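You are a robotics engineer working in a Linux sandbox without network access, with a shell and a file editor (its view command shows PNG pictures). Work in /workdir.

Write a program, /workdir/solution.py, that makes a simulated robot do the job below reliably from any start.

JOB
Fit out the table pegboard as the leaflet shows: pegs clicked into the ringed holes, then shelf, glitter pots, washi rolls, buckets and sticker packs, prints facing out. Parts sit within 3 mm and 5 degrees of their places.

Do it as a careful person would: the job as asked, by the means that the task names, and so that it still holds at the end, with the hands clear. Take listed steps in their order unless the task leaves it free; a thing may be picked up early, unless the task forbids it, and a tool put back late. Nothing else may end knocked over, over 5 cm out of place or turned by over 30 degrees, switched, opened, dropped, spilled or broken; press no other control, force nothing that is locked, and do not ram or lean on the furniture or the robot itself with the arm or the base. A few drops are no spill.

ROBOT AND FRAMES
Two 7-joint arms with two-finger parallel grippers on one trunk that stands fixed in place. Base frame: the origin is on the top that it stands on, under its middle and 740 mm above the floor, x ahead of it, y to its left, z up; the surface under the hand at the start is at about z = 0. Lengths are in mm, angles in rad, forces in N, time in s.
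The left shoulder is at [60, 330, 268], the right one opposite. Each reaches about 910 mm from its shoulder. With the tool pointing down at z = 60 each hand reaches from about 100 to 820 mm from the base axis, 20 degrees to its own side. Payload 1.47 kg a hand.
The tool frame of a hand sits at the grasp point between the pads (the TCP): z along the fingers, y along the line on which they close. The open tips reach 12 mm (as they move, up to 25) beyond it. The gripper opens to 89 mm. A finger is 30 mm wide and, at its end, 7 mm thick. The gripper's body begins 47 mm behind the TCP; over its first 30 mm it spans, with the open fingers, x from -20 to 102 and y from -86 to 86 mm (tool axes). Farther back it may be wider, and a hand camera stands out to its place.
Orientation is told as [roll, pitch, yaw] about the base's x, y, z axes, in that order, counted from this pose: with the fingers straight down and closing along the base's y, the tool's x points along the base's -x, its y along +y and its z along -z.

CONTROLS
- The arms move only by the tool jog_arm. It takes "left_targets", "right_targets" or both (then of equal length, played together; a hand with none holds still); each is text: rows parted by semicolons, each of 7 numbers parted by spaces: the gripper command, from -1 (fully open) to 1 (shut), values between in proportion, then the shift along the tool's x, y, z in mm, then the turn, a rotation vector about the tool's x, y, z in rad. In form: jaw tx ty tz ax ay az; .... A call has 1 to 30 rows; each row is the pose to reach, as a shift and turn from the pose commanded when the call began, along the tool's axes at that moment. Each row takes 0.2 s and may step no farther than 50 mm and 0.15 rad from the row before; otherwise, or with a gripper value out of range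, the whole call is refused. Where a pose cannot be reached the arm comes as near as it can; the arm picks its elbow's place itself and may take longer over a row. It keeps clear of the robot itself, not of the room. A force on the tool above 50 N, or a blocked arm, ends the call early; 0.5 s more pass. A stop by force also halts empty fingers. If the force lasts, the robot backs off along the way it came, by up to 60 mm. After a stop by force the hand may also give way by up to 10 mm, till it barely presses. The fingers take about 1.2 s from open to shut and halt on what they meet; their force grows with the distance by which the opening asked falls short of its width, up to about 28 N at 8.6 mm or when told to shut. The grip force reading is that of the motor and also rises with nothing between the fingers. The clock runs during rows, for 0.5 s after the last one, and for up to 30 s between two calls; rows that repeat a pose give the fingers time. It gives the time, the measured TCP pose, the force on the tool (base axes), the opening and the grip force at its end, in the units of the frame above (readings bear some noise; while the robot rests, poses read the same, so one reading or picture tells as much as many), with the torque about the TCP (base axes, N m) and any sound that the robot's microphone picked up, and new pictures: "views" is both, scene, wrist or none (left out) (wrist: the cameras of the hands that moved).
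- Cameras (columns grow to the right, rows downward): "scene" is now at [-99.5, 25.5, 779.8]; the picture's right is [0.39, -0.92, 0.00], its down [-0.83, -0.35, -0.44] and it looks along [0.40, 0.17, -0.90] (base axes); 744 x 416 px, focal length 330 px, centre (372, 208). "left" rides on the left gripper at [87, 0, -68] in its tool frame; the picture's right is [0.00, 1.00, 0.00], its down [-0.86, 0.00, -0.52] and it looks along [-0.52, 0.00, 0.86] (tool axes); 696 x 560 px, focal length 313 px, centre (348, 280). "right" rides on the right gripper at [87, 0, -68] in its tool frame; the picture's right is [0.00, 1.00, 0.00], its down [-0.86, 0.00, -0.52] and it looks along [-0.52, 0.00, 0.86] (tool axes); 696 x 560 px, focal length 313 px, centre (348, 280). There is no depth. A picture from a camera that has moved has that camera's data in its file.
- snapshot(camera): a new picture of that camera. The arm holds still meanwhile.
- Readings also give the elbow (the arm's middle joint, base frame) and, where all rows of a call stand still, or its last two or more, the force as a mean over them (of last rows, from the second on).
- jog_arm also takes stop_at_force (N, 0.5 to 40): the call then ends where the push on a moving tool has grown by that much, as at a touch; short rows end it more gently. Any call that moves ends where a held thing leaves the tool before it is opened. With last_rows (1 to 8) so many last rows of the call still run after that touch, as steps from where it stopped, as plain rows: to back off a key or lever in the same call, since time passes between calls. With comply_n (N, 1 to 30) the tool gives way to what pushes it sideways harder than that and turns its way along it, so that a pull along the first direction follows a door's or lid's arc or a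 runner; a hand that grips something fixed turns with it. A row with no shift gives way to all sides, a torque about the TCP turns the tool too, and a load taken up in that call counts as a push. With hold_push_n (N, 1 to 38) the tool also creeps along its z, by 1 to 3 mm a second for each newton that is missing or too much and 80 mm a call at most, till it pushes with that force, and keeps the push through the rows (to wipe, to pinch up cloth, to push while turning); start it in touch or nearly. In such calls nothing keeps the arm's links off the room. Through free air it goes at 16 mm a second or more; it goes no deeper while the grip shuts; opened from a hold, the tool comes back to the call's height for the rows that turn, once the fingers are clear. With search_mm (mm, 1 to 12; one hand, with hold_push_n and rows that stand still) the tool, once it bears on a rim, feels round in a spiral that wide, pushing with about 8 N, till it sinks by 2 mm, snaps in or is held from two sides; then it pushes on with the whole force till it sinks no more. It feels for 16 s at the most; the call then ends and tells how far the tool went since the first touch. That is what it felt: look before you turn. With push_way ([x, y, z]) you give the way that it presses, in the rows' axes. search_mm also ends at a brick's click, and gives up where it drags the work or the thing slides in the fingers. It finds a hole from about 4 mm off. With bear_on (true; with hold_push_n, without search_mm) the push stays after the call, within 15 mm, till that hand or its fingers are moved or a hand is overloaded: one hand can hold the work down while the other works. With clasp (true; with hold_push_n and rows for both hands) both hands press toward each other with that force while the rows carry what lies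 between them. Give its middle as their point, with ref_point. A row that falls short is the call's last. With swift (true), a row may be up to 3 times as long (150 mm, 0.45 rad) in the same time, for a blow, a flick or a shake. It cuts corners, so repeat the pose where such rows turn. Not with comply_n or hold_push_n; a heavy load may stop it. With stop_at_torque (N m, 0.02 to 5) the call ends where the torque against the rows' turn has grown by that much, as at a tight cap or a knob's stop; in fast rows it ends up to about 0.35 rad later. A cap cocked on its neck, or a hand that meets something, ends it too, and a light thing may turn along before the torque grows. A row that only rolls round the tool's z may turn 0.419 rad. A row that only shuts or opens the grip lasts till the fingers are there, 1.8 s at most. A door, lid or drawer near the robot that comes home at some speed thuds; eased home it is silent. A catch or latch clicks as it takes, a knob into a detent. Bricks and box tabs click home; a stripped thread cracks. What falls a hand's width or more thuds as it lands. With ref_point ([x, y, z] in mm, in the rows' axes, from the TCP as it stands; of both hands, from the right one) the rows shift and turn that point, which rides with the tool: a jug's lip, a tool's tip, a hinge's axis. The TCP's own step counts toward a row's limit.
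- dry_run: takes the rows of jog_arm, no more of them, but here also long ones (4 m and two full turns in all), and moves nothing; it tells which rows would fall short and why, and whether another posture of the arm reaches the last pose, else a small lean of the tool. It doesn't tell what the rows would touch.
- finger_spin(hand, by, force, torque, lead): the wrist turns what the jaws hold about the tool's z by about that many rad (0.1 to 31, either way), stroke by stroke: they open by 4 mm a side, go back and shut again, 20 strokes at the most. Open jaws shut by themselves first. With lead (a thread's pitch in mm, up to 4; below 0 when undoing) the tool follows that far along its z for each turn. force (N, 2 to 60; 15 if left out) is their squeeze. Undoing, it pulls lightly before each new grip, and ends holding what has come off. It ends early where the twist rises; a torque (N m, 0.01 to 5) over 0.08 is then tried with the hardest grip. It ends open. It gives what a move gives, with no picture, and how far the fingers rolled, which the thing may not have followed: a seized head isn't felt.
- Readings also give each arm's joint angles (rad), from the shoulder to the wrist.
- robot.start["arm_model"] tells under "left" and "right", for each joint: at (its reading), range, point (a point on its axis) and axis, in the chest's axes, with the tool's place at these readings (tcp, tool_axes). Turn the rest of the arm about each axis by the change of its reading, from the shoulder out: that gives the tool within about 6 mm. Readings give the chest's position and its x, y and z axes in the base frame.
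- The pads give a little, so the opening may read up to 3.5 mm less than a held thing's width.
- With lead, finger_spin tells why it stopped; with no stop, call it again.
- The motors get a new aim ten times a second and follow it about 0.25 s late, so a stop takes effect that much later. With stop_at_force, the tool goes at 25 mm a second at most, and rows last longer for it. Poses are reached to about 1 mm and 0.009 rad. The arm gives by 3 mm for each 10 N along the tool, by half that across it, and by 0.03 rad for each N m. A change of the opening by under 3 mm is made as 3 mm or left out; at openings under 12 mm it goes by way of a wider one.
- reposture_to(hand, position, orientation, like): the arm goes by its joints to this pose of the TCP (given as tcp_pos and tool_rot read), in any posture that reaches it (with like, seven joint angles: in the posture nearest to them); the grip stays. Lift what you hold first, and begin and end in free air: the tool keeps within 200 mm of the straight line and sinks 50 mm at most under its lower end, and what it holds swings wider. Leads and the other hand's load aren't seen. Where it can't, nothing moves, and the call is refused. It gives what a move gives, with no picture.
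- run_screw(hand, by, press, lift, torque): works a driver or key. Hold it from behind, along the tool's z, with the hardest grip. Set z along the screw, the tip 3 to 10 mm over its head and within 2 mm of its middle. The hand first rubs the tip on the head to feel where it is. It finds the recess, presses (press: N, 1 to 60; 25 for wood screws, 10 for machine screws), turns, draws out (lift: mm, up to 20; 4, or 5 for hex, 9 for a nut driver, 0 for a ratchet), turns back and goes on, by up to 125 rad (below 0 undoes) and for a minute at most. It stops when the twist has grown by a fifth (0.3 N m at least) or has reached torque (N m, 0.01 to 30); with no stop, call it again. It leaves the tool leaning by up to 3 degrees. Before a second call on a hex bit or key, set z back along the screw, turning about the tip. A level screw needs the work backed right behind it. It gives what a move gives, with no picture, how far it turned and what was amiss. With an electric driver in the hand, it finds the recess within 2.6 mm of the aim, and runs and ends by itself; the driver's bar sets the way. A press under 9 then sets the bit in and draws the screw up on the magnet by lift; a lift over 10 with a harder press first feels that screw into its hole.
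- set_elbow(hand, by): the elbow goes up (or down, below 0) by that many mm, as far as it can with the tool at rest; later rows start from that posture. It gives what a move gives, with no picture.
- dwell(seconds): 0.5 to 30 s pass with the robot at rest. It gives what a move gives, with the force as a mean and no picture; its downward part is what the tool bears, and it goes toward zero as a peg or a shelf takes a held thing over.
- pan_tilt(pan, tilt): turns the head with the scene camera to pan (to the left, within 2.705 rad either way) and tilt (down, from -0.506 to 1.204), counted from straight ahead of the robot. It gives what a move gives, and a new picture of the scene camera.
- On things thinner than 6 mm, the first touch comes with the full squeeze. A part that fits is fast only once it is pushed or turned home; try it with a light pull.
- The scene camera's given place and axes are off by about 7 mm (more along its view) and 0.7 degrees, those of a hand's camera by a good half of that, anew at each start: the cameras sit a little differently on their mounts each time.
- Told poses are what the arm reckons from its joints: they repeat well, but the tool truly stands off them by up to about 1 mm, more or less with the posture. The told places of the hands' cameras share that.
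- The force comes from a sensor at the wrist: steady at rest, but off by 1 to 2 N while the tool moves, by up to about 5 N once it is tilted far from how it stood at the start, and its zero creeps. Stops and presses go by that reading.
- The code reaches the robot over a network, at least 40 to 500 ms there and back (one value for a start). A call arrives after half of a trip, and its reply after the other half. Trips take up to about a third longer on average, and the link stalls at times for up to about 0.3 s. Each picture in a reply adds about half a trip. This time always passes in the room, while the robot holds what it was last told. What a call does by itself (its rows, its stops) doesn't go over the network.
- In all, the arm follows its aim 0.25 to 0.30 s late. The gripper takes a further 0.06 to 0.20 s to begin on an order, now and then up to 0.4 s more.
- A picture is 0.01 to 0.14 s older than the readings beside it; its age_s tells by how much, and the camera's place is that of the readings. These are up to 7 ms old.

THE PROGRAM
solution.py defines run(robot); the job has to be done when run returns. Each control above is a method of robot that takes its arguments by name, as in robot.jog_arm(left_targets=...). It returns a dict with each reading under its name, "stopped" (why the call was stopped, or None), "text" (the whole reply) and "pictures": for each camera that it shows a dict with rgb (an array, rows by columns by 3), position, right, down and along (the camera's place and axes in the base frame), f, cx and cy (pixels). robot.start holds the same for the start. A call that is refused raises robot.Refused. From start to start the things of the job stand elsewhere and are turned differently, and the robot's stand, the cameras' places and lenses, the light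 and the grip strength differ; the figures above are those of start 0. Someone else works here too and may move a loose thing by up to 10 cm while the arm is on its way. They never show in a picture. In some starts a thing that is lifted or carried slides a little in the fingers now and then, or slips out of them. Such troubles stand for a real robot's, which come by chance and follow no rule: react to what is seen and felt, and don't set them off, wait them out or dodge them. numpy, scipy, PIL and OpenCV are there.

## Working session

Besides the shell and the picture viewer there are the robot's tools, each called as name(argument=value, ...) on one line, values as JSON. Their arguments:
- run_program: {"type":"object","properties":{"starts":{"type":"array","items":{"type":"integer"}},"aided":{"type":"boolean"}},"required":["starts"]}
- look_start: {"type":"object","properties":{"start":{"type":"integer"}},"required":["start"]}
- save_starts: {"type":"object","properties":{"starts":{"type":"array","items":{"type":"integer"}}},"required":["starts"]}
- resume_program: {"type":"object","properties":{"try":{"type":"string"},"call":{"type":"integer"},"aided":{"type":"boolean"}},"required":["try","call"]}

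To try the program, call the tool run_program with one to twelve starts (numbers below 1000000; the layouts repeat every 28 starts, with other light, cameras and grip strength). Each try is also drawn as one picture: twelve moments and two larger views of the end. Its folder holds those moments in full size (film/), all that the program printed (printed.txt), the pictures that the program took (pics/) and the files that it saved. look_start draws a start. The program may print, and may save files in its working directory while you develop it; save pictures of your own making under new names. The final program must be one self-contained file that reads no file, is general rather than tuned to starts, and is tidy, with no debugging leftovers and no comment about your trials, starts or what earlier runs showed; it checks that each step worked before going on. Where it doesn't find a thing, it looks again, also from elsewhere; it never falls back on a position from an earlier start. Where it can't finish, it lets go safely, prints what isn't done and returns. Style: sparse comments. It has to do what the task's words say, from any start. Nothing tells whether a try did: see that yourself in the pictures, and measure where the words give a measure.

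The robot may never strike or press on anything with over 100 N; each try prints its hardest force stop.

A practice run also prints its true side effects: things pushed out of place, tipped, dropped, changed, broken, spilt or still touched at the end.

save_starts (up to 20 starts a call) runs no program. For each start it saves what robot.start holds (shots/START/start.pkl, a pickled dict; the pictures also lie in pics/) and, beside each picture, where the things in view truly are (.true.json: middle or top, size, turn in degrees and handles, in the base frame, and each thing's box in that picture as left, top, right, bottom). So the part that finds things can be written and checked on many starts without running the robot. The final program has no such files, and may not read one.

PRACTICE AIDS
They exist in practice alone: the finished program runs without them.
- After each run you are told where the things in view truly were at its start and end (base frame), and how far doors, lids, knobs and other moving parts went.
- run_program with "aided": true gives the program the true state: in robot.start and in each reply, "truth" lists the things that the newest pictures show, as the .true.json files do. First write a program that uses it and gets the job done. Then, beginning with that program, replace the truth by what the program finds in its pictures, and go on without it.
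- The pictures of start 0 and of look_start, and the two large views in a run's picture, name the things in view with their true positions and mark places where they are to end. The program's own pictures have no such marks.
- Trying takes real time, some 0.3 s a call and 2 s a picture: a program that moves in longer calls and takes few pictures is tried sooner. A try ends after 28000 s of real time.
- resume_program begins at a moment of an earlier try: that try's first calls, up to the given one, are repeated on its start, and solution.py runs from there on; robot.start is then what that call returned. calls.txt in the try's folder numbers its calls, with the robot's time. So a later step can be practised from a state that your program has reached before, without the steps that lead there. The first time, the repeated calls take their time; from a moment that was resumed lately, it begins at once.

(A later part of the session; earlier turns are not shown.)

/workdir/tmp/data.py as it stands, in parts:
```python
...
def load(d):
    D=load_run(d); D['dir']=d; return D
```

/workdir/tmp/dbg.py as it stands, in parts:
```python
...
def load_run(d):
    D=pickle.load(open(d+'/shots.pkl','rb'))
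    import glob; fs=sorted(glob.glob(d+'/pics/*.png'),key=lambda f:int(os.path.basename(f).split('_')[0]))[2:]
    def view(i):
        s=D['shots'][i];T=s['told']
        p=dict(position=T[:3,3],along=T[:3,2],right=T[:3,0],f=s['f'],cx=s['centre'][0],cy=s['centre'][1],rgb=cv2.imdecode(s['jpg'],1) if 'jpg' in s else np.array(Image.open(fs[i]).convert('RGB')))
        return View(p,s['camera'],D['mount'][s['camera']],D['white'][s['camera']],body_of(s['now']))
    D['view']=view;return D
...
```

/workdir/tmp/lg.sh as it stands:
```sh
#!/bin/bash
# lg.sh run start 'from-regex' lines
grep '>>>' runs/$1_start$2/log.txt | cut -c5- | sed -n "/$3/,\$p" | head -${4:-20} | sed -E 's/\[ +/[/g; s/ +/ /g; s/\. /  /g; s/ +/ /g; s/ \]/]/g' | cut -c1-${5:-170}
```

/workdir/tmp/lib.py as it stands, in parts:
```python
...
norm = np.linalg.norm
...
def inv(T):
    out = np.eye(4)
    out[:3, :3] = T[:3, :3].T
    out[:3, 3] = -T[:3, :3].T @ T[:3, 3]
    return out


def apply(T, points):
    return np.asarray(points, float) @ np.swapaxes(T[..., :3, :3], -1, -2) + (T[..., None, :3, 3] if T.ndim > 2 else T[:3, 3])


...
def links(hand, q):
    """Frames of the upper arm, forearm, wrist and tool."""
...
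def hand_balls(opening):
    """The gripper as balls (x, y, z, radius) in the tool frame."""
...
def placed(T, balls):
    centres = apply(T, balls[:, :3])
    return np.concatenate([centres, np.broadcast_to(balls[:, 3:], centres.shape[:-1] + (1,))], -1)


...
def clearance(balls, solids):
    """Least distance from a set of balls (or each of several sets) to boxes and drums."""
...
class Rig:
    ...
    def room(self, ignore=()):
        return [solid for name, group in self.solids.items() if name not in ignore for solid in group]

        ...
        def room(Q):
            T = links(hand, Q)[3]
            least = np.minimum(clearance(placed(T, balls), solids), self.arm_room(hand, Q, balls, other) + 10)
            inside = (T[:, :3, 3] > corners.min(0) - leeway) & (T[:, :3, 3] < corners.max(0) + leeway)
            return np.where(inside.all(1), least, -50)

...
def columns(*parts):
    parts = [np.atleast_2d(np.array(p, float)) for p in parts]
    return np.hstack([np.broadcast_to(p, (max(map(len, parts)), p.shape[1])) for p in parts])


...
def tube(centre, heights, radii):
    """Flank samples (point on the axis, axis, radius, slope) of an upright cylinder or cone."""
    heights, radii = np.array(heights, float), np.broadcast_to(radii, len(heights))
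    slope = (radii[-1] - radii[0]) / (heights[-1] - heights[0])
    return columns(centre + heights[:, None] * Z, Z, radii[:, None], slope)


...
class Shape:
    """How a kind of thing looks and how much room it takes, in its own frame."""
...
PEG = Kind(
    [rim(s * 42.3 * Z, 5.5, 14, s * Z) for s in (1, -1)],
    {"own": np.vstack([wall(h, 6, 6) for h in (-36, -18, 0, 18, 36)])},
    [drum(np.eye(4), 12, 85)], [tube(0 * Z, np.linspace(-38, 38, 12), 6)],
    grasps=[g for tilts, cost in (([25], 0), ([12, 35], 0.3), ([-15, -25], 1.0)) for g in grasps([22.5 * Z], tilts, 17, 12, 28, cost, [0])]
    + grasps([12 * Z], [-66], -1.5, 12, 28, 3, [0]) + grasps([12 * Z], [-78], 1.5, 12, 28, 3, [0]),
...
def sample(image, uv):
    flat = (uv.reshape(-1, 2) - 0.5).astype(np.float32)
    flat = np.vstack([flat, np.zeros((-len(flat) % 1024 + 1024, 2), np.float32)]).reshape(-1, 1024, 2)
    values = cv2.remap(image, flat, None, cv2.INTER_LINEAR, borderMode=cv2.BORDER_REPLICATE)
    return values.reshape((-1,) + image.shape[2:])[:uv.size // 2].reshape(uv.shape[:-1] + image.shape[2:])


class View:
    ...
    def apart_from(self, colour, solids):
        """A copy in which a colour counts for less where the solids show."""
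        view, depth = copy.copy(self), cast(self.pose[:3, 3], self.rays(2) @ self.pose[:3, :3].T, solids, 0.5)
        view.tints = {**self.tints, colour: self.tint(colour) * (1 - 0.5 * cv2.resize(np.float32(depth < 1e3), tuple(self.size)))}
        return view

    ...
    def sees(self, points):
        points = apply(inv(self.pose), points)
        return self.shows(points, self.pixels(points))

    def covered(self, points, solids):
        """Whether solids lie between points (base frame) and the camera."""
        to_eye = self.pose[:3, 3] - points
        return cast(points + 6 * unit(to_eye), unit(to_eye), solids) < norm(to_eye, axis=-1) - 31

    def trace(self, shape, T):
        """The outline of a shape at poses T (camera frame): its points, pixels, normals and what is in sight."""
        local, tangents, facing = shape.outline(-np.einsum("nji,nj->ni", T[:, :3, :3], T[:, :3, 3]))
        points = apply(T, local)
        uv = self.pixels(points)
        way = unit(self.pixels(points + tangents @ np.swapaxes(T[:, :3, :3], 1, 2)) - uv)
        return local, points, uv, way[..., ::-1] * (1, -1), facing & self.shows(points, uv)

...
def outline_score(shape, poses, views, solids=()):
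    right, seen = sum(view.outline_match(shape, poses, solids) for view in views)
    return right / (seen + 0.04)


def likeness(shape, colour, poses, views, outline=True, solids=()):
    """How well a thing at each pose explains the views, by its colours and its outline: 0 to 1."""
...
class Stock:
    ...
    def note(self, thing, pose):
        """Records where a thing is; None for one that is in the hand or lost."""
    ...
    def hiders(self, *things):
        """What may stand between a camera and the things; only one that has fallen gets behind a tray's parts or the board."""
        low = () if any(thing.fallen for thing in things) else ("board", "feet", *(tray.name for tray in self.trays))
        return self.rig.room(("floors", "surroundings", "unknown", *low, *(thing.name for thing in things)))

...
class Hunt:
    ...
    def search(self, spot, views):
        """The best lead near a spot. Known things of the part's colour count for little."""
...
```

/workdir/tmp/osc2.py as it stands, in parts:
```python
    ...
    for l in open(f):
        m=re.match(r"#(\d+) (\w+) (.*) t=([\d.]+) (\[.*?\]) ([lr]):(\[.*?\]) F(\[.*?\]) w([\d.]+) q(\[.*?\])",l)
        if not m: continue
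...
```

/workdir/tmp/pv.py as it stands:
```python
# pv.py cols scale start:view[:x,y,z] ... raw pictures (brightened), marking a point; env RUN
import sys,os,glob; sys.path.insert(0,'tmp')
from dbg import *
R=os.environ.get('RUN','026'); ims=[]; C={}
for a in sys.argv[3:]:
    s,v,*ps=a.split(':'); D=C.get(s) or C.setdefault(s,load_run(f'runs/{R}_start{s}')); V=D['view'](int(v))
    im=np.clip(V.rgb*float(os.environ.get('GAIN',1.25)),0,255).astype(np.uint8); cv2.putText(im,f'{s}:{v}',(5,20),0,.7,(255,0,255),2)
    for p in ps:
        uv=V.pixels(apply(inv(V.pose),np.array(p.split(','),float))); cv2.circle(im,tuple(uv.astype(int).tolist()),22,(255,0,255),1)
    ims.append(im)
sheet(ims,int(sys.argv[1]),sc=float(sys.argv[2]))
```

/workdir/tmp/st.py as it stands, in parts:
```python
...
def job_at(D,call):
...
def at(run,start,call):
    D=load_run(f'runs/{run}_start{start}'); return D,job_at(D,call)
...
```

```bash
cd /workdir && cat > tmp/pg2.py <<'E'
from st import *
E=pickle.load(open('tmp/pegv.pkl','rb')); C={**pickle.load(open('tmp/pegc_a.pkl','rb')),**pickle.load(open('tmp/pegc_b.pkl','rb'))}
def parts_of(pose,views,hiders):
    R=np.zeros((2,len(PEG.edges)+2*len(PEG.tubes)))
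    for v in views:
        _,pts,uv,n,seen=(a[0] for a in v.trace(PEG,(inv(v.pose)@pose)[None]))
        seen=seen&~v.covered(apply(v.pose,pts),hiders); g=sample(v.grain,uv)
        m=g[...,0]*(n[...,0]**2-n[...,1]**2)+2*g[...,1]*n.prod(-1); R+=[np.maximum(m,0)**2*seen,seen]
    f=lambda s:R[0,s].sum()/(R[1,s].sum()+1)
    return [f(slice(0,14)),f(slice(14,28))],[f(slice(28,40)),f(slice(40,52))],R[1].mean()
rows=[]; last=None
for n in sorted(C):
    e=E[n]
    if e['run']!=last: D=load_run(e['run']); old=[D['view'](i) for i in range(1,11) if D['shots'][i]['call']<min(D['states'])+1]; last=e['run']
    job=job_at(D,e['call']); s=job.stock; part=job.P[e['name']]; part.fallen=True; part.socket=None
    for t in (*s.trays,*s.parts): s.note(t,C[n]['poses'][t.name])
    views=[D['view'](i) for i in e['views']]; hiders=s.hiders(part)
    alike=[solid for t in (*s.trays,*s.parts) if t.colour==part.colour for solid in s.rig.solids.get(t.name,())]
    disc=[v.apart_from('wood',alike) for v in views]; seen=[]
    for k,pl,p in sorted(C[n]['c'],key=lambda c:-likeness(PEG,'wood',c[2][None],views,True,hiders)[0]):
        if any(norm((p-q)[:3,3])<6 for q in seen) or len(seen)>1: continue
        seen.append(p)
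        L=likeness(PEG,'wood',p[None],views,True,hiders)[0]; Ld=likeness(PEG,'wood',p[None],disc,True,hiders)[0]
        if L<.5: continue
        caps,fl,sn=parts_of(p,views,hiders)
        cont=max(outline_score(Shape([np.zeros((0,12))],{},tubes=[tube(0*Z,np.linspace(48,75,8)*sg,6)]),p[None],views,hiders)[0] for sg in (1,-1))
        ax=columns(apply(p,np.linspace(-38,38,12)[:,None]*Z),0)[:,None]; pen=clearance(ax,s.rig.room(('unknown',)))
        ov=[v for v in old if v.sees(p[None,:3,3])[0] and norm((v.pose-p)[:3,3])<560]
        Lo=np.sqrt(outline_score(PEG,p[None],ov,hiders)[0]) if ov else np.nan; Ln=np.sqrt(outline_score(PEG,p[None],views,hiders)[0])
        print(n,e['run'][-3:],'T' if e['ok'] else 'f',k,int(pl),p[:3,3].round(),f'L{L:.2f} d{Ld:.2f} cap {min(caps):.2f} {max(caps):.2f} fl {min(fl):.2f} {max(fl):.2f} cont {cont:.2f} seen {sn:.2f} pen {np.percentile(pen,25):.0f} {pen.min():.0f} new {Ln:.2f} old {Lo:.2f}')
E
OMP_NUM_THREADS=1 timeout 570 python3 tmp/pg2.py | sed -E 's/\. +/ /g; s/\.\]/]/; s/\[ +/[/'
```

```text
0 113 T 0 0 [380 374 27] L0.82 d0.72 cap 0.38 0.46 fl 0.81 0.85 cont 0.14 seen 1.44 pen 8 7 new 0.83 old 0.29
0 113 T 1 0 [377 385 31] L0.67 d0.59 cap 0.01 0.01 fl 0.70 0.76 cont 0.21 seen 1.37 pen 8 7 new 0.68 old 0.10
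2 115 T 0 0 [657 409 5] L0.58 d0.58 cap 0.04 0.09 fl 0.45 0.78 cont 0.35 seen 1.58 pen 3 1 new 0.63 old 0.64
2 115 T 0 0 [671 413 5] L0.57 d0.57 cap 0.01 0.08 fl 0.41 0.74 cont 0.48 seen 1.54 pen 4 3 new 0.61 old 0.63
3 115 T 1 0 [434 438 31] L0.63 d0.45 cap 0.18 0.35 fl 0.57 0.59 cont 0.08 seen 1.52 pen 6 6 new 0.65 old 0.22
3 115 T 0 0 [479 444 29] L0.61 d0.54 cap 0.08 0.09 fl 0.46 0.70 cont 0.62 seen 1.52 pen 11 5 new 0.63 old 0.47
4 115 f 0 0 [526 402 7] L0.75 d0.75 cap 0.09 0.79 fl 0.71 0.87 cont 0.41 seen 1.42 pen 4 4 new 0.82 old 0.50
4 115 f 0 0 [534 403 8] L0.69 d0.69 cap 0.06 0.08 fl 0.76 0.85 cont 0.38 seen 1.42 pen 4 4 new 0.75 old 0.46
6 115 T 0 0 [658 414 23] L0.55 d0.55 cap 0.00 0.02 fl 0.32 0.75 cont 0.30 seen 1.46 pen 14 9 new 0.59 old 0.55
6 115 T 0 0 [684 415 3] L0.54 d0.54 cap 0.00 0.07 fl 0.34 0.75 cont 0.53 seen 1.42 pen 3 2 new 0.61 old 0.58
10 115 f 1 0 [435 438 31] L0.76 d0.54 cap 0.11 0.45 fl 0.56 0.79 cont 0.09 seen 1.21 pen 6 5 new 0.77 old 0.23
10 115 f 1 1 [430 442 37] L0.69 d0.49 cap 0.13 0.47 fl 0.58 0.58 cont 0.16 seen 1.46 pen 7 6 new 0.70 old 0.29
13 115 T 0 0 [580 -58 28] L0.54 d0.54 cap 0.03 0.05 fl 0.38 0.58 cont 0.37 seen 1.48 pen 9 7 new 0.57 old 0.47
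13 115 T 0 0 [595 -59 15] L0.52 d0.52 cap 0.03 0.19 fl 0.34 0.47 cont 0.19 seen 1.65 pen 11 6 new 0.54 old 0.63
14 115 T 0 0 [532 402 5] L0.62 d0.61 cap 0.09 0.19 fl 0.46 0.93 cont 0.06 seen 1.19 pen 3 3 new 0.71 old 0.47
14 115 T 0 0 [530 405 13] L0.60 d0.60 cap 0.12 0.36 fl 0.40 0.90 cont 0.04 seen 1.50 pen 5 3 new 0.71 old 0.40
17 115 T 1 0 [439 447 30] L0.79 d0.57 cap 0.38 0.57 fl 0.65 0.85 cont 0.04 seen 1.50 pen 6 5 new 0.80 old 0.21
17 115 T 1 0 [441 446 38] L0.71 d0.52 cap 0.50 0.54 fl 0.50 0.56 cont 0.07 seen 1.40 pen 6 4 new 0.74 old 0.23
23 115 f 1 0 [439 446 30] L0.71 d0.51 cap 0.16 0.42 fl 0.67 0.78 cont 0.06 seen 1.58 pen 6 5 new 0.74 old 0.19
23 115 f 1 1 [439 447 39] L0.66 d0.48 cap 0.09 0.44 fl 0.51 0.59 cont 0.06 seen 1.60 pen 8 7 new 0.67 old 0.23
26 115 f 0 0 [304 508 8] L0.67 d0.52 cap 0.01 0.02 fl 0.75 0.94 cont 0.87 seen 1.50 pen 1 1 new 0.73 old 0.64
26 115 f 0 0 [399 520 13] L0.66 d0.51 cap 0.04 0.05 fl 0.67 0.83 cont 0.85 seen 1.31 pen 3 1 new 0.71 old 0.58
30 115 T 0 0 [589 44 10] L0.56 d0.56 cap 0.00 0.07 fl 0.00 0.88 cont 0.57 seen 0.96 pen 10 10 new 0.66 old 0.33
30 115 T 0 0 [587 24 12] L0.52 d0.52 cap 0.00 0.03 fl 0.01 0.66 cont 0.42 seen 1.02 pen 11 10 new 0.55 old 0.38
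31 118 T 0 0 [496 142 13] L0.79 d0.74 cap 0.16 0.52 fl 0.80 0.80 cont 0.19 seen 1.54 pen 6 4 new 0.80 old 0.21
31 118 T 1 1 [390 275 41] L0.55 d0.39 cap 0.00 0.43 fl 0.03 0.41 cont 0.09 seen 0.40 pen 12 4 new 0.56 old 0.16
32 118 T 0 0 [522 292 11] L0.78 d0.76 cap 0.40 0.40 fl 0.66 0.85 cont 0.07 seen 1.54 pen 7 4 new 0.79 old 0.25
32 118 T 0 0 [529 295 15] L0.71 d0.70 cap 0.13 0.48 fl 0.57 0.80 cont 0.21 seen 1.58 pen 9 2 new 0.72 old 0.18
33 118 T 0 0 [493 69 5] L0.75 d0.75 cap 0.27 0.44 fl 0.57 0.83 cont 0.00 seen 1.54 pen 5 5 new 0.76 old 0.19
34 118 T 0 0 [322 -286 13] L0.85 d0.85 cap 0.00 0.61 fl 0.81 0.86 cont 0.35 seen 1.15 pen 8 1 new 0.89 old 0.15
35 119 T 0 0 [312 351 5] L0.69 d0.69 cap 0.19 0.44 fl 0.63 0.73 cont 0.00 seen 1.56 pen 4 4 new 0.74 old 0.08
37 121 T 0 0 [396 560 11] L0.84 d0.83 cap 0.42 0.58 fl 0.89 0.92 cont 0.01 seen 1.71 pen 5 5 new 0.86 old 0.20
37 121 T 1 1 [322 701 33] L0.53 d0.38 cap 0.00 0.00 fl 0.03 0.71 cont 0.33 seen 0.19 pen 9 7 new 0.56 old 0.27
39 123 T 0 0 [572 370 7] L0.67 d0.67 cap 0.11 0.39 fl 0.38 0.79 cont 0.01 seen 1.67 pen 7 6 new 0.68 old 0.17
39 123 T 0 0 [576 377 5] L0.64 d0.64 cap 0.05 0.32 fl 0.38 0.73 cont 0.01 seen 1.67 pen 4 3 new 0.65 old 0.17
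42 123 T 0 0 [535 503 6] L0.54 d0.54 cap 0.03 0.08 fl 0.35 0.84 cont 0.27 seen 1.58 pen 4 4 new 0.62 old 0.53
42 123 T 0 0 [520 503 5] L0.53 d0.53 cap 0.05 0.24 fl 0.35 0.70 cont 0.17 seen 1.33 pen 3 1 new 0.60 old 0.57
43 123 f 0 0 [458 587 8] L0.63 d0.52 cap 0.00 0.11 fl 0.75 0.93 cont 0.82 seen 1.52 pen 1 0 new 0.74 old 0.56
43 123 f 1 1 [417 543 34] L0.60 d0.43 cap 0.34 0.36 fl 0.46 0.56 cont 0.15 seen 1.23 pen 6 3 new 0.68 old 0.32
46 123 f 0 0 [520 504 7] L0.55 d0.55 cap 0.08 0.28 fl 0.31 0.77 cont 0.24 seen 1.44 pen 5 4 new 0.65 old 0.54
46 123 f 0 0 [526 507 16] L0.54 d0.54 cap 0.05 0.26 fl 0.23 0.83 cont 0.17 seen 1.52 pen 6 3 new 0.62 old 0.42
49 123 T 0 0 [145 529 14] L0.55 d0.49 cap 0.06 0.18 fl 0.40 0.56 cont 0.40 seen 1.52 pen 5 4 new 0.58 old 0.45
49 123 T 0 0 [142 526 9] L0.53 d0.49 cap 0.10 0.31 fl 0.36 0.68 cont 0.41 seen 1.40 pen 5 4 new 0.64 old 0.42
52 123 f 1 1 [414 544 37] L0.67 d0.48 cap 0.30 0.39 fl 0.51 0.66 cont 0.08 seen 1.31 pen 9 7 new 0.72 old 0.34
52 123 f 0 0 [455 601 7] L0.65 d0.52 cap 0.00 0.33 fl 0.59 0.88 cont 0.78 seen 1.37 pen 1 1 new 0.74 old 0.61
58 123 T 0 0 [568 368 9] L0.71 d0.71 cap 0.19 0.39 fl 0.60 0.65 cont 0.05 seen 1.54 pen 8 7 new 0.71 old 0.14
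58 123 T 0 0 [572 374 5] L0.70 d0.70 cap 0.21 0.41 fl 0.62 0.62 cont 0.04 seen 1.60 pen 5 4 new 0.71 old 0.17
70 123 T 0 0 [488 -28 27] L0.64 d0.53 cap 0.10 0.11 fl 0.69 0.69 cont 0.61 seen 1.54 pen 9 3 new 0.68 old 0.44
70 123 T 0 0 [489 29 24] L0.61 d0.52 cap 0.06 0.17 fl 0.50 0.92 cont 0.78 seen 1.73 pen 9 7 new 0.66 old 0.45
71 123 f 1 1 [416 542 30] L0.72 d0.52 cap 0.13 0.35 fl 0.61 0.70 cont 0.23 seen 1.15 pen 3 1 new 0.73 old 0.32
71 123 f 1 0 [398 536 47] L0.71 d0.51 cap 0.15 0.22 fl 0.73 0.81 cont 0.41 seen 0.87 pen 13 4 new 0.73 old 0.27
76 123 T 0 0 [526 -45 11] L0.65 d0.65 cap 0.03 0.91 fl 0.15 0.85 cont 0.19 seen 1.44 pen 7 3 new 0.71 old 0.59
76 123 T 0 0 [485 -105 22] L0.57 d0.52 cap 0.05 0.06 fl 0.22 0.93 cont 0.59 seen 1.54 pen 9 7 new 0.61 old 0.49
85 124 T 1 0 [447 449 39] L0.61 d0.44 cap 0.16 0.44 fl 0.18 0.66 cont 0.36 seen 1.58 pen 10 8 new 0.64 old 0.50
85 124 T 1 0 [373 489 33] L0.61 d0.45 cap 0.20 0.46 fl 0.22 0.58 cont 0.02 seen 1.29 pen 8 7 new 0.64 old 0.21
86 124 f 0 0 [469 453 7] L0.68 d0.54 cap 0.02 0.07 fl 0.69 0.89 cont 0.59 seen 1.52 pen -0 -1 new 0.71 old 0.65
86 124 f 0 0 [473 469 10] L0.66 d0.50 cap 0.06 0.34 fl 0.57 0.85 cont 0.73 seen 1.46 pen 1 1 new 0.73 old 0.61
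89 124 T 0 0 [315 547 14] L0.69 d0.57 cap 0.05 0.08 fl 0.67 0.91 cont 0.86 seen 1.54 pen 2 1 new 0.71 old 0.54
89 124 T 0 0 [301 550 14] L0.68 d0.56 cap 0.08 0.10 fl 0.69 0.91 cont 0.80 seen 1.54 pen 2 1 new 0.73 old 0.55
90 124 f 0 0 [377 493 32] L0.67 d0.55 cap 0.16 0.37 fl 0.66 0.67 cont 0.06 seen 1.58 pen 8 6 new 0.69 old 0.23
90 124 f 1 0 [378 494 42] L0.61 d0.48 cap 0.06 0.27 fl 0.52 0.62 cont 0.08 seen 1.40 pen 12 9 new 0.63 old 0.23
91 124 f 0 0 [280 556 7] L0.65 d0.49 cap 0.00 0.00 fl 0.64 0.80 cont 0.62 seen 1.42 pen -0 -1 new 0.69 old 0.55
91 124 f 0 0 [293 554 8] L0.64 d0.50 cap 0.00 0.02 fl 0.62 0.85 cont 0.69 seen 1.42 pen 1 0 new 0.70 old 0.57
93 124 f 1 1 [378 492 34] L0.70 d0.56 cap 0.03 0.47 fl 0.52 0.63 cont 0.08 seen 1.21 pen 9 7 new 0.72 old 0.20
93 124 f 0 0 [435 526 10] L0.60 d0.49 cap 0.02 0.08 fl 0.43 0.90 cont 0.49 seen 1.50 pen 1 1 new 0.66 old 0.47
95 124 T 0 0 [438 525 14] L0.71 d0.58 cap 0.07 0.14 fl 0.71 0.88 cont 0.61 seen 1.58 pen 1 1 new 0.72 old 0.43
95 124 T 0 0 [411 531 12] L0.70 d0.56 cap 0.11 0.12 fl 0.64 0.86 cont 0.82 seen 1.38 pen 1 1 new 0.74 old 0.47
99 124 f 0 0 [469 437 23] L0.58 d0.53 cap 0.01 0.07 fl 0.40 0.83 cont 0.49 seen 1.58 pen 8 7 new 0.62 old 0.50
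99 124 f 0 0 [467 428 21] L0.57 d0.51 cap 0.04 0.06 fl 0.36 0.89 cont 0.66 seen 1.69 pen 8 8 new 0.61 old 0.54
100 124 f 0 0 [427 527 12] L0.70 d0.56 cap 0.03 0.09 fl 0.67 0.92 cont 0.68 seen 1.52 pen 1 -0 new 0.71 old 0.44
100 124 f 1 0 [377 493 31] L0.70 d0.57 cap 0.16 0.44 fl 0.66 0.68 cont 0.01 seen 1.46 pen 6 6 new 0.74 old 0.17
103 124 f 0 0 [485 -227 7] L0.65 d0.54 cap 0.05 0.21 fl 0.43 0.86 cont 0.76 seen 1.52 pen -0 -0 new 0.67 old 0.63
103 124 f 0 0 [485 -186 7] L0.65 d0.54 cap 0.06 0.10 fl 0.47 0.92 cont 0.74 seen 1.48 pen -0 -0 new 0.69 old 0.68
105 124 f 1 1 [377 490 32] L0.66 d0.49 cap 0.21 0.33 fl 0.61 0.63 cont 0.16 seen 0.98 pen 7 6 new 0.68 old 0.21
105 124 f 1 1 [357 465 67] L0.62 d0.47 cap 0.10 0.60 fl 0.29 0.78 cont 0.03 seen 1.06 pen 10 5 new 0.67 old 0.24
107 124 f 0 0 [314 550 9] L0.72 d0.58 cap 0.09 0.11 fl 0.74 0.93 cont 0.87 seen 1.50 pen 0 0 new 0.75 old 0.55
107 124 f 1 1 [376 493 33] L0.67 d0.53 cap 0.08 0.31 fl 0.60 0.70 cont 0.01 seen 1.46 pen 8 7 new 0.68 old 0.22
111 126 T 1 0 [379 409 67] L0.77 d0.58 cap 0.42 0.63 fl 0.71 0.75 cont 0.55 seen 1.67 pen 20 5 new 0.79 old 0.26
111 126 T 1 1 [379 396 68] L0.62 d0.47 cap 0.08 0.14 fl 0.58 0.64 cont 0.61 seen 1.69 pen 9 5 new 0.63 old 0.35
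112 126 T 0 0 [478 398 12] L0.70 d0.69 cap 0.36 0.45 fl 0.60 0.65 cont 0.02 seen 1.40 pen 7 4 new 0.75 old 0.21
112 126 T 0 0 [481 400 21] L0.63 d0.61 cap 0.23 0.34 fl 0.50 0.59 cont 0.15 seen 1.40 pen 13 8 new 0.68 old 0.25
113 128 T 0 0 [485 295 7] L0.74 d0.74 cap 0.29 0.30 fl 0.68 0.78 cont 0.01 seen 1.60 pen 7 6 new 0.75 old 0.17
115 128 f 1 0 [406 453 30] L0.72 d0.52 cap 0.41 0.43 fl 0.60 0.73 cont 0.07 seen 1.50 pen 6 6 new 0.76 old 0.24
115 128 f 0 0 [522 404 10] L0.55 d0.55 cap 0.00 0.65 fl 0.25 0.70 cont 0.17 seen 1.37 pen 5 4 new 0.66 old 0.51
119 128 f 0 0 [530 -144 12] L0.52 d0.50 cap 0.02 0.64 fl 0.04 0.84 cont 0.27 seen 1.42 pen 6 0 new 0.64 old 0.62
122 128 f 1 1 [410 453 36] L0.69 d0.49 cap 0.07 0.57 fl 0.55 0.71 cont 0.10 seen 1.44 pen 8 4 new 0.70 old 0.24
122 128 f 1 1 [406 458 32] L0.63 d0.45 cap 0.24 0.27 fl 0.59 0.66 cont 0.04 seen 1.52 pen 7 7 new 0.69 old 0.23
128 133 T 0 0 [498 -44 3] L0.74 d0.74 cap 0.23 0.29 fl 0.75 0.79 cont 0.00 seen 1.58 pen 2 2 new 0.75 old 0.04
128 133 T 0 0 [495 -44 13] L0.65 d0.65 cap 0.18 0.20 fl 0.56 0.66 cont 0.03 seen 1.54 pen 10 7 new 0.67 old 0.05
129 133 T 0 0 [359 -40 8] L0.71 d0.71 cap 0.12 0.19 fl 0.77 0.78 cont 0.04 seen 1.58 pen 7 6 new 0.73 old 0.06
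130 133 T 0 0 [383 -30 4] L0.77 d0.77 cap 0.17 0.52 fl 0.67 0.77 cont 0.01 seen 1.54 pen 4 4 new 0.78 old 0.05
131 133 T 0 0 [414 -82 3] L0.74 d0.74 cap 0.10 0.30 fl 0.79 0.79 cont 0.02 seen 1.60 pen 3 2 new 0.75 old 0.04
132 133 T 0 0 [342 345 46] L0.72 d0.61 cap 0.18 0.44 fl 0.49 0.83 cont 0.05 seen 1.58 pen 8 6 new 0.73 old 0.35
132 133 T 0 0 [344 339 42] L0.66 d0.53 cap 0.15 0.40 fl 0.40 0.72 cont 0.06 seen 1.56 pen 5 3 new 0.68 old 0.28
133 133 T 0 0 [414 -92 6] L0.74 d0.74 cap 0.24 0.32 fl 0.53 0.83 cont 0.26 seen 1.38 pen 6 5 new 0.75 old 0.25
```

```bash
cd /workdir; tmp/lg.sh 026 123 'DROP peg 5' 16 150; echo; tmp/lg.sh 026 123 'DROP black roll' 26 150; grep -h 'review dot' runs/026_*/log.txt | cut -c1-120; for s in 118 123 128; do grep '>>> survey' runs/026_start$s/log.txt; done; tmp/lg.sh 026 128 'DROP red' 8 150;  tmp/lg.sh 026 118 'DROP dot' 8 150
```

```text
 DROP peg 5 #86 at [476 355 197.] hung False
 SEEK peg 5 #86 fallen True near [475.75 354.51 196.64]
 search [469 386.] v14l,15l 0.48 [427 371 7.] -
 search [561 358.] v14l,15l 0.69 [574 373 5.] est-true [1.4 2.5 -1.3] yaw 153 tilt 90
 search [581 410.] v14l,15l 0.66 [571 375 2.] est-true [-1.9 4 -3.8] yaw 153 tilt 90
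 search [397 110.] v14l,15l 0.50 [447 98 11.] -
 search [574 373.] v16l,17l 0.68 [572 370 7.] est-true [-1.1 -0.9 0.5] yaw 153 tilt 90
 verify True [571.9 370.2 6 88.1 54.9 -88.1]
 hunt cpu 8 t 39 found True
pick peg 5 t261 #102 left cost 12.8 p47
 confirm v18l,19l True L0.77 moved [2.1 2.1 -0] est-true [1.1 1.3 0] yaw 153 tilt 90
 feel stopped #115 stopped in row 2 (left hand): the force on the tool changed by as much [-1.4 -1.6 0.9] [-0.3 0 0.3]
 !trouble the fingers missed it fail
 SEEK peg 5 #119 fallen True near [574.06 372.34 6]
 search [493 370.] v20l,21l 0.60 [566 368 11.] est-true [-6.6 -2.5 4.9] yaw 153 tilt 90
 search [565 358.] v20l,21l 0.62 [569 368 7.] est-true [-4.1 -2.9 1.4] yaw 153 tilt 90

 DROP black roll #1123 at [492 65 151.] hung False
 SEEK black roll #1123 fallen True near [491.56 65.22 150.7]
 search [477 66.] v182l,183l 0.53 [472 13 29.] est-true [-112.3 -94.8 21.3] yaw 164 tilt 180
 search [573 110.] v182l,183l 0.80 [586 109 6.] est-true [1.5 0.9 -2.1] yaw 164 tilt 180
 search [465 -26.] v182l,183l 0.54 [472 -5 26.] est-true [-111.7 -113.4 18.1] yaw 164 tilt 180
 search [465 66.] v182l,183l 0.66 [472 13 27.] est-true [-111.5 -94.7 19.4] yaw 164 tilt 180
 search [586 109.] v184l,185l 0.75 [585 109 6.] est-true [0.9 1.2 -1.6] yaw 164 tilt 180
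 verify True [583.7 109.2 7.5 -0 -0 -171.7]
 hunt cpu 12 t 44 found True
pick black roll t2519 #1138 right cost 14.0 p12
 confirm v186r,187r True L0.78 moved [-0.9 -1.9 0] est-true [-1.3 -0.7 -0.5] yaw 164 tilt 180
 review peg 9 v186r,187r moved [5 1 1.] est-true [-0.1 -1.9 1.6] yaw -27 tilt 90
 feel stopped #1154 stopped in row 7 (right hand): the force on the tool changed by as muc [-12.4 1.6 13.6] [2.4 1.1 2.4]
 !trouble the fingers missed it fail
 SEEK black roll #1157 fallen True near [582.75 107.3 7.5]
 search [493 106.] v188r,189r 0.33 [450 83 34.] est-true [-134.3 -24.5 26.1] yaw 164 tilt 180
 search [573 110.] v188r,189r 0.72 [583 108 8.] est-true [-1.4 -0.4 -0.3] yaw 164 tilt 180
 search [625 90.] v188r,189r 0.72 [583 108 8.] est-true [-1.5 -0.4 -0.2] yaw 164 tilt 180
 search [461 78.] v188r,189r 0.45 [454 81 33.] est-true [-130.1 -27 25.3] yaw 164 tilt 180
 search [583 108.] v190r,191r 0.68 [583 108 8.] est-true [-1.3 -0.5 0.2] yaw 164 tilt 180
 verify True [583.4 107.3 7.5 -0 0 113.6]
 hunt cpu 12 t 38 found True
pick black roll t2611 #1175 right cost 13.0 p11
 confirm v192r,193r True L0.68 moved [-0.1 -0.6 -0] est-true [-0.7 -1.3 -0.5] yaw 164 tilt 180
 review dot pack v192r,193r moved [1 -4 0.] est-true [0.6 -2.2 0.1] yaw -90 tilt 7
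 feel stopped #1185 stopped in row 7 (right hand): the force on the tool changed by as muc [-12.2 5.1 13.9] [1.8 0.5 3.8]
>>>   review dot pack v78l,79l moved [-2. -0. -3.] est-true [-0.5 -1.1 -1.8] yaw -90 tilt 7
>>>   review dot pack v116r,117r moved [-8. -0. -2.] est-true [-2.4 -2.2 -0.7] yaw -89 tilt 3
>>>   review dot pack v120r,121r moved [2. 2. 1.] est-true [-0.2 -0.7 -0. ] yaw -89 tilt 3
>>>   review dot pack v138r,139r moved [ 3. -2.  1.] est-true [ 0.3 -2.7  3.8] yaw -88 tilt 7
>>>   review dot pack v58r,59r moved [-6. -0.  0.] est-true [-7.9 -0.9  0.9] yaw -90 tilt 7
>>>   review dot pack v192r,193r moved [ 1. -4.  0.] est-true [ 0.6 -2.2  0.1] yaw -90 tilt 7
>>>   review dot pack v207l,208l moved [ 2.  3. -2.] est-true [ 2.5  2.6 -0.3] yaw -90 tilt 7
>>>   review dot pack v221r,222r moved [-4. -5. -1.] est-true [-1.1 -1.9 -1.7] yaw -90 tilt 7
>>>   review dot pack v93r,94r moved [-4.  1. -0.] est-true [-3.9  2.8  0.3] yaw -90 tilt 7
>>>   review dot pack v122l,123l moved [ 3. -3.  1.] est-true [-0.5  0.2  1.1] yaw -90 tilt 7
>>>   review dot pack v45r,46r moved [-243.   17.  -10.] est-true [-240.7   17.4  -10.2] yaw -89 tilt 7
>>>   review dot pack v78l,79l moved [-227.  219.  -21.] est-true [-467.2  236.3  -31.4] yaw -89 tilt 7
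>>>   review dot pack v30l,31l moved [ 3. -4.  3.] est-true [ 4.1 -5.1  2.9] yaw -90 tilt 7
>>>   review dot pack v32l,33l moved [-1.  3. -4.] est-true [ 3.5 -1.8 -1. ] yaw -90 tilt 7
>>>   review dot pack v38l,39l moved [-3.  0.  1.] est-true [-0.2 -0.1  0.9] yaw -90 tilt 7
>>>   review dot pack v61r,62r moved [-0. -4.  0.] est-true [-0.6 -4.2  1.1] yaw -90 tilt 7
>>>   review dot pack v131r,132r moved [-0.  4. -1.] est-true [-0.8 -0.3 -0.3] yaw -90 tilt 7
>>>   review dot pack v143r,144r moved [  -4. -106.   -0.] est-true [   6.9 -106.5   -0.6] yaw -90 tilt 7
>>>   review dot pack v157r,158r moved [ -9. 106.   0.] est-true [-1.8 -0.6 -0.2] yaw -90 tilt 7
>>> survey 94.5 [573.76 -70.52 100.04] []
>>> survey 114.5 [574.69 230.15  99.87] []
>>> survey 106.3 [575.89 130.04 100.15] []
 DROP red bucket #548 at [462 -76 159.] hung False
 SEEK red bucket #548 fallen True near [462.36 -75.71 159.24]
 search [462 -74.] v92l,93l 0.59 [530 -51 24.] est-true [1.3 -1.4 -0.8] yaw -172 tilt 85
 search [518 -42.] v92l,93l 0.59 [530 -51 25.] est-true [1 -0.8 -0.4] yaw -172 tilt 85
 search [558 -82.] v92l,93l 0.63 [528 -52 26.] est-true [-0.6 -1.7 0.5] yaw -172 tilt 85
 search [538 10.] v92l,93l 0.61 [529 -51 25.] est-true [-0.1 -1.4 -0.3] yaw -172 tilt 85
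 search [528 -52.] v94l,95l 0.62 [530 -51 27.] est-true [1.3 -0.7 2] yaw -172 tilt 85
 verify True [530.3 -50.7 27 82.4 34.5 -13.8]
 DROP dot pack #916 at [496 -281 278.] hung False
 SEEK dot pack #916 fallen True near [496.03 -281.2 278.43]
 search [480 -279.] v153r,154r 0.83 [480 -332 22.] est-true [-3.7 -1.4 1.3] yaw 121 tilt 84
 search [508 -287.] v153r,154r 0.83 [480 -332 22.] est-true [-3.7 -1.4 1.4] yaw 121 tilt 84
 search [468 -327.] v153r,154r 0.83 [480 -332 22.] est-true [-3.7 -1.4 1.4] yaw 121 tilt 84
 search [368 32.] v153r,154r 0.64 [353 24 26.] est-true [-131.1 354.9 5.4] yaw 121 tilt 84
 search [480 -332.] v155r,156r 0.80 [481 -332 22.] est-true [-2.8 -1.4 1.4] yaw 121 tilt 84
 verify True [481.2 -332.4 22.4 -46.6 -88.3 91.4]
```

```bash
cd /workdir && grep -E '^#(115[0-6]|11[3-6]|118[3-5]) ' runs/026_start123/log.txt | cut -c1-330 | sed -E "s/\{'[a-z_]+_targets'//"; cat > tmp/t1.py <<'E'
from st import *
import re
for call,name,h in ((1154,'black roll','right'),(1185,'black roll','right'),(115,'peg 5','left')):
    D,job=at('026',123,call)
    l=[l for l in open('runs/026_start123/log.txt') if l.startswith(f'#{call} ')][0]
    q=np.array(eval(l[l.rindex(' q[')+2:])); w=float(re.search(r' w([\d.]+) ',l)[1]); T=links(h,q)[3]
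    B=placed(T,hand_balls(w)); print(T[:3].round(2).tolist())
    for n,s in job.rig.solids.items():
        if s:
            c=clearance(B[:,None],s)
            if c.min()<12: print('  ',n,c.min().round(1),hand_balls(w)[c.argmin()],B[c.argmin()])
E
OMP_NUM_THREADS=1 python3 tmp/t1.py
```

```text
#113 jog_arm : 5} t=281.4 [] l:[502.1, 264.3, 66.3] F[-0.4, -0.2, 0.2] w19.6 q[1.593, 0.681, -1.068, 2.402, -0.93, 0.613, 2.726]
#114 jog_arm : 8, 'stop_at_force': 6.0} t=285.7 [] l:[539.7, 318.2, 31.9] F[-0.2, 0.1, 0.4] w19.6 q[1.396, 0.883, -1.052, 2.337, -1.005, 0.4, 2.805]
#115 jog_arm : 2, 'stop_at_force': 6.0} t=286.9 ["stopped in row 2 (left hand): the force on the tool changed by as much as was asked; the commanded pose now lies on the row's line, as far along as the tool got"] l:[540.6, 319.5, 31.0] F[-0.3, 0.0, 0.3] w19.6 q[1.396, 0.892, -1.059, 2.337, -1.012, 0.382, 2.819]
#116 jog_arm : 3} t=288.6 [] l:[540.6, 319.5, 31.0] F[-0.1, -0.1, 0.4] w0.0 q[1.395, 0.89, -1.059, 2.337, -1.011, 0.382, 2.819]
#1150 dwell {'seconds': 0.5} t=2562.1 ['stops so far: 5, the hardest at 66 N'] 
#1151 dwell {'seconds': 0.5} t=2563.2 ['stops so far: 5, the hardest at 66 N'] 
#1152 snapshot {'camera': 'right'} t=None ['taken'] 
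#1153 jog_arm : 5} t=2564.9 ['stops so far: 5, the hardest at 66 N'] r:[505.7, 117.9, 63.1] F[1.6, 1.5, 1.9] w54.0 q[1.227, 0.653, -0.332, 1.838, -1.162, 0.581, 2.094]
#1154 jog_arm : 8, 'stop_at_force': 6.0} t=2568.8 ['stops so far: 5, the hardest at 66 N', "stopped in row 7 (right hand): the force on the tool changed by as much as was asked; the commanded pose now lies on the row's line, as far along as the tool got"] r:[549.4, 111.4, 26.2] F[2.4, 1.1, 2.4] w54.0 q[1.155, 0.7
#1155 jog_arm : 2} t=2569.8 ['stops so far: 5, the hardest at 66 N'] r:[548.6, 111.9, 26.1] F[3.5, 2.0, 4.2] w54.0 q[1.157, 0.798, -0.351, 1.719, -1.183, 0.51, 2.103]
#1156 jog_arm : 4} t=2571.4 ['stops so far: 5, the hardest at 66 N'] r:[506.4, 115.5, 61.9] F[2.3, 1.3, 1.3] w54.0 q[1.227, 0.653, -0.332, 1.841, -1.168, 0.585, 2.096]
#1183 snapshot {'camera': 'right'} t=None ['taken'] 
#1184 jog_arm : 4} t=2628.2 ['stops so far: 5, the hardest at 66 N'] r:[511.7, 135.8, 62.4] F[1.8, 1.3, 2.0] w54.0 q[1.065, 0.773, -0.058, 1.574, -1.049, 0.951, -1.026]
#1185 jog_arm : 8, 'stop_at_force': 6.0} t=2632.1 ['stops so far: 5, the hardest at 66 N', "stopped in row 7 (right hand): the force on the tool changed by as much as was asked; the commanded pose now lies on the row's line, as far along as the tool got"] r:[551.5, 119.5, 26.5] F[1.8, 0.5, 3.8] w54.0 q[1.002, 0.8
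[[0.66, -0.12, 0.74, 549.52], [-0.08, -0.99, -0.09, 111.87], [0.74, 0.0, -0.67, 26.68]]
   floors 1.0 [-12.   -30.5   19.67   3.5 ] [559.61 141.35   4.54   3.5 ]
   board -0.4 [ 92.   0. -78.  21.] [553.1  111.71 147.24  21.  ]
   black roll 7.9 [  6.   -30.5   19.67   3.5 ] [571.58 139.97  17.92   3.5 ]
[[-0.63, 0.36, 0.69, 551.1], [0.24, 0.93, -0.27, 119.48], [-0.74, -0.0, -0.67, 26.69]]
   floors -9.6 [ 92.   0. -78.  21.] [439.41 162.37  11.42  21.  ]
   board 5.2 [-9.   33.5  -3.33  6.5 ] [566.49 149.46  35.55   6.5 ]
   black roll 9.0 [-6.   30.5  19.67  3.5 ] [579.36 141.28  17.82   3.5 ]
[[0.01, 0.87, 0.5, 540.76], [0.55, -0.42, 0.72, 318.87], [0.83, 0.27, -0.48, 30.84]]
   floors 3.2 [-12.  -13.3  22.    3.5] [540.14 333.7    6.67   3.5 ]
   board 3.4 [  6.    51.91 -49.45   9.  ] [560.98 264.66  73.61   9.  ]
   peg 5 4.3 [-12.  -13.3  22.    3.5] [540.14 333.7    6.67   3.5 ]
```

```bash
cd /workdir && OMP_NUM_THREADS=1 python3 tmp/pv.py 3 0.75 128:94 128:95 118:155 118:156 123:184 123:16; python3 - <<'E'
import pickle
S=pickle.load(open('tmp/set_025.pkl','rb'))
for n,e in enumerate(S):
    D=pickle.load(open(e['run']+'/shots.pkl','rb')); f=D['board'][0,3]
    for t in e['truth']:
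        if t['centre'][0]-f>-60: print(n,e['name'],round(t['centre'][0]-f),round(t['centre'][1]-D['board'][1,3]),t['centre'][2],t['tilt'],t['yaw'])
print(len(S))
E
```

```text
5 peg 3 81 773 -734.0 90 40.0
7 black roll 63 -51 22.0 90 38.0
18 gold pot -14 383 22.0 180 -149.0
23 peg 5 24 -158 6.0 90 107.0
41
```

View /workdir/tmp/m0.png

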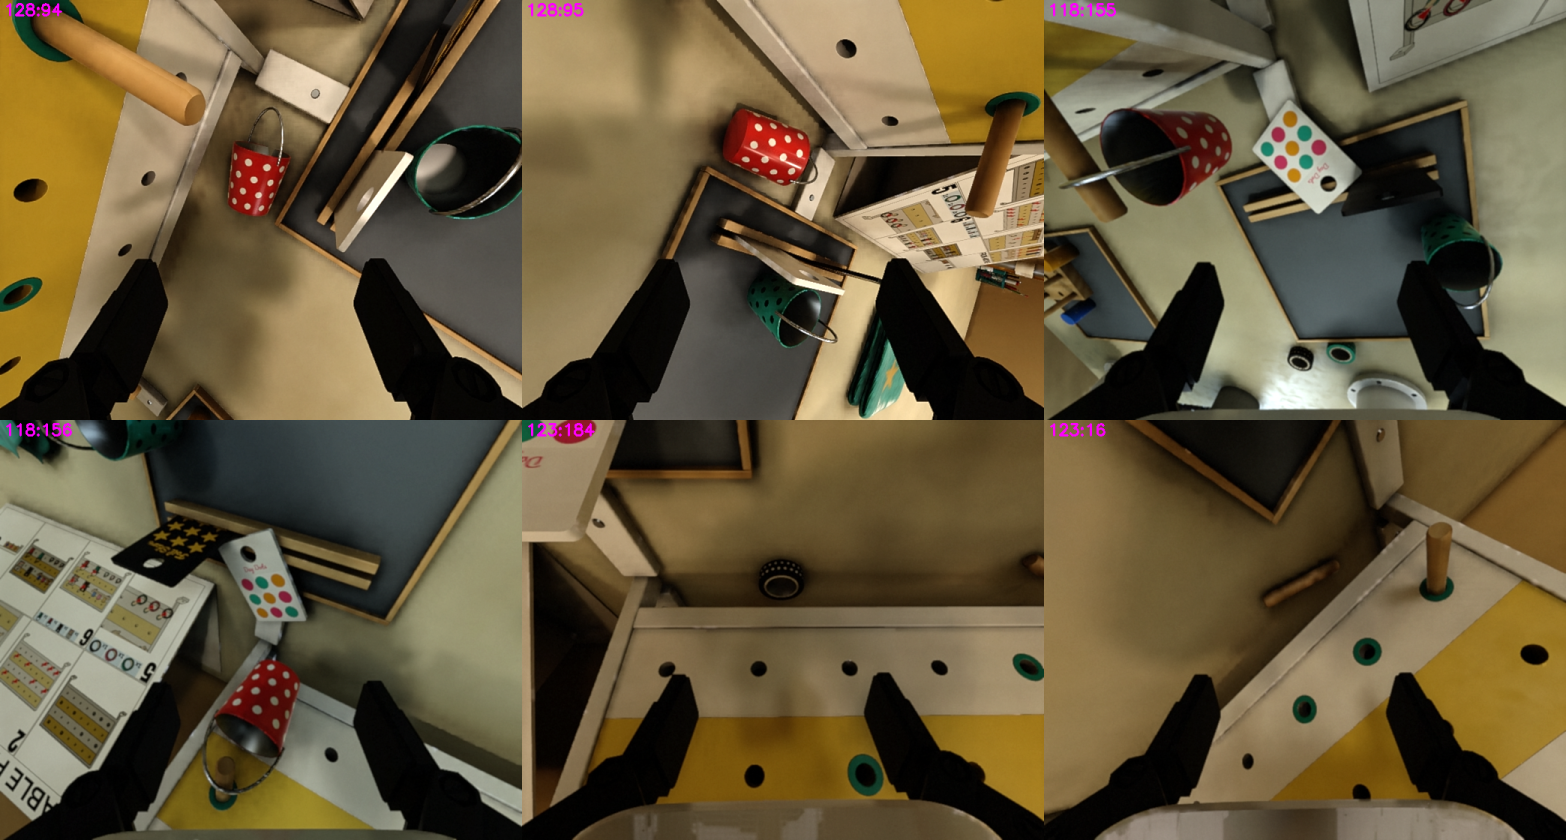

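```bash
cd /workdir && python3 - <<'E'
import re,glob,numpy as np,collections
R=collections.defaultdict(list)
for f in glob.glob('runs/02[456]_start*/log.txt'):
    for l in open(f):
        m=re.search(r'>>>\s+(check) (.*?) v(\S+) (\w+) L([\d.]+)',l)
        if m: R['check',m[2].split()[-1],m[3].count(',')+1].append(float(m[5]))
        m=re.search(r'>>> pick (.*?) t',l)
        if m: name=m[1]
        m=re.search(r'>>>\s+confirm v(\S+) (\w+) L([\d.]+)',l)
        if m: R['confirm','peg' if 'peg' in name else name if 'pack' in name or 'roll' in name else name.split()[-1],m[1].count(',')+1].append(float(m[3]))
for k in sorted(R): v=np.sort(R[k]); print(k,len(v),v[:9],np.median(v))
E
tmp/lg.sh 026 115 'DROP pink pot' 40 150 | tail -28
```

```text
('check', 'bucket', 1) 4 [0.62 0.66 0.66 0.76] 0.66
('check', 'bucket', 2) 93 [0.51 0.54 0.57 0.6  0.61 0.61 0.61 0.61 0.61] 0.69
('check', 'pack', 2) 65 [0.74 0.75 0.76 0.77 0.77 0.78 0.78 0.78 0.78] 0.83
('check', 'pot', 2) 88 [0.26 0.28 0.35 0.35 0.39 0.5  0.51 0.54 0.55] 0.665
('check', 'roll', 2) 97 [0.55 0.58 0.61 0.67 0.68 0.68 0.69 0.69 0.69] 0.77
('check', 'shelf', 2) 38 [0.58 0.6  0.6  0.6  0.6  0.61 0.61 0.61 0.62] 0.715
('confirm', 'black roll', 2) 31 [0.24 0.33 0.6  0.63 0.65 0.67 0.68 0.7  0.72] 0.82
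('confirm', 'bucket', 1) 3 [0.58 0.74 0.8 ] 0.74
('confirm', 'bucket', 2) 59 [0.08 0.38 0.47 0.5  0.52 0.52 0.55 0.58 0.61] 0.72
('confirm', 'dot pack', 2) 17 [0.33 0.7  0.71 0.72 0.75 0.75 0.77 0.77 0.77] 0.77
('confirm', 'peg', 1) 209 [0.18 0.33 0.36 0.4  0.41 0.47 0.48 0.49 0.49] 0.7
('confirm', 'peg', 2) 88 [0.05 0.3  0.39 0.43 0.44 0.48 0.5  0.5  0.5 ] 0.65
('confirm', 'pink roll', 2) 35 [0.24 0.26 0.26 0.26 0.26 0.27 0.29 0.62 0.63] 0.86
('confirm', 'pot', 1) 1 [0.73] 0.73
('confirm', 'pot', 2) 68 [0.01 0.01 0.02 0.07 0.07 0.1  0.13 0.18 0.61] 0.74
('confirm', 'shelf', 1) 2 [0.81 0.89] 0.8500000000000001
('confirm', 'shelf', 2) 36 [0.47 0.66 0.73 0.75 0.78 0.78 0.78 0.78 0.79] 0.835
('confirm', 'star pack', 1) 1 [0.67] 0.67
('confirm', 'star pack', 2) 28 [0.41 0.41 0.56 0.58 0.62 0.65 0.67 0.68 0.68] 0.695
('confirm', 'teal roll', 1) 1 [0.89] 0.89
('confirm', 'teal roll', 2) 19 [0.83 0.88 0.89 0.91 0.91 0.91 0.91 0.92 0.92] 0.92
 place t1951 #835 cost 2.3
 !trouble the right arm did not get through (None) expect
 measure v138l L0.81 slide [-6.1 0.4 9.6 0.1 7.7 0.2] arm [0 0 0.] w 29.6 est-true [3.7 3.8 -9.3] yaw 61 tilt 180
 place t1970 #841 cost 1.0
 measure v139l,140r L0.68 slide [-0.1 0 -0.5 0 -0.2 0] arm [0 0 0.] w 29.6 est-true [3.2 1.3 -9.8] yaw 46 tilt 172
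 peck 1 [0.6 -0.4 -0.7] [-0.1 0.2 0.6]
 check pink pot v141l,142r False L0.39 done False off [0 0 0 0 0 0.] est-true [-6.9 -6.1 1] yaw 39 tilt 110
mend pink pot t2011 #861 left cost 1.4 g1
 check pink pot v143l,144r True L0.50 done True off [-1.4 -0.8 0.4 1.1 -0.6 0] est-true [-8.3 -7 1.4] yaw 39 tilt 110
pick teal roll t2038 #873 left cost 3.2 g3
 confirm v145l,146l True L0.89 moved [-1.8 1.8 0] est-true [0.6 -1.2 -0.4] yaw -35 tilt 0
 place t2069 #889 cost 1.1
 !trouble dev drop _dropjog
 !trouble dev drop fail
 DROP teal roll #893 at [258 -82 64.] hung False
 SEEK teal roll #893 fallen True near [257.55 -81.86 64.14]
 review star pack v147l,148l moved [-10 -4 -2.] est-true [-6 5.4 -1.6] yaw -89 tilt 7
 search [258 -83.] v147l,148l 0.93 [259 -81 14.] est-true [-0.4 -0.7 -0.3] yaw -58 tilt 0
 search [266 -79.] v147l,148l 0.93 [259 -81 14.] est-true [-0.4 -0.6 -0.3] yaw -58 tilt 0
 search [210 -80.] v147l,148l 0.93 [259 -81 14.] est-true [-0.4 -0.7 -0.3] yaw -58 tilt 0
 review teal bucket v149l,150l moved [-2 3 -0.] est-true [-0.2 -0.7 0.5] yaw 31 tilt 0
 search [259 -81.] v149l,150l 0.93 [259 -80 14.] est-true [-0.3 -0.4 0.1] yaw -58 tilt 0
 verify True [258.6 -80.3 13.5 0 0 113.6]
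 hunt cpu 11 t 29 found True
pick teal roll t2106 #906 left cost 2.5 g4
 confirm v151l,152l True L0.93 moved [0.4 0.5 -0] est-true [-0 0.2 -0.5] yaw -58 tilt 0
 place t2134 #921 cost 1.1
 measure v153l,154r L0.45 slide [0.4 0.4 0.4 -0 -0.6 -0] arm [-0.2 0.6 0.6] w 43.7 est-true [0 -0.3 -0.8] yaw -90 tilt 90
```

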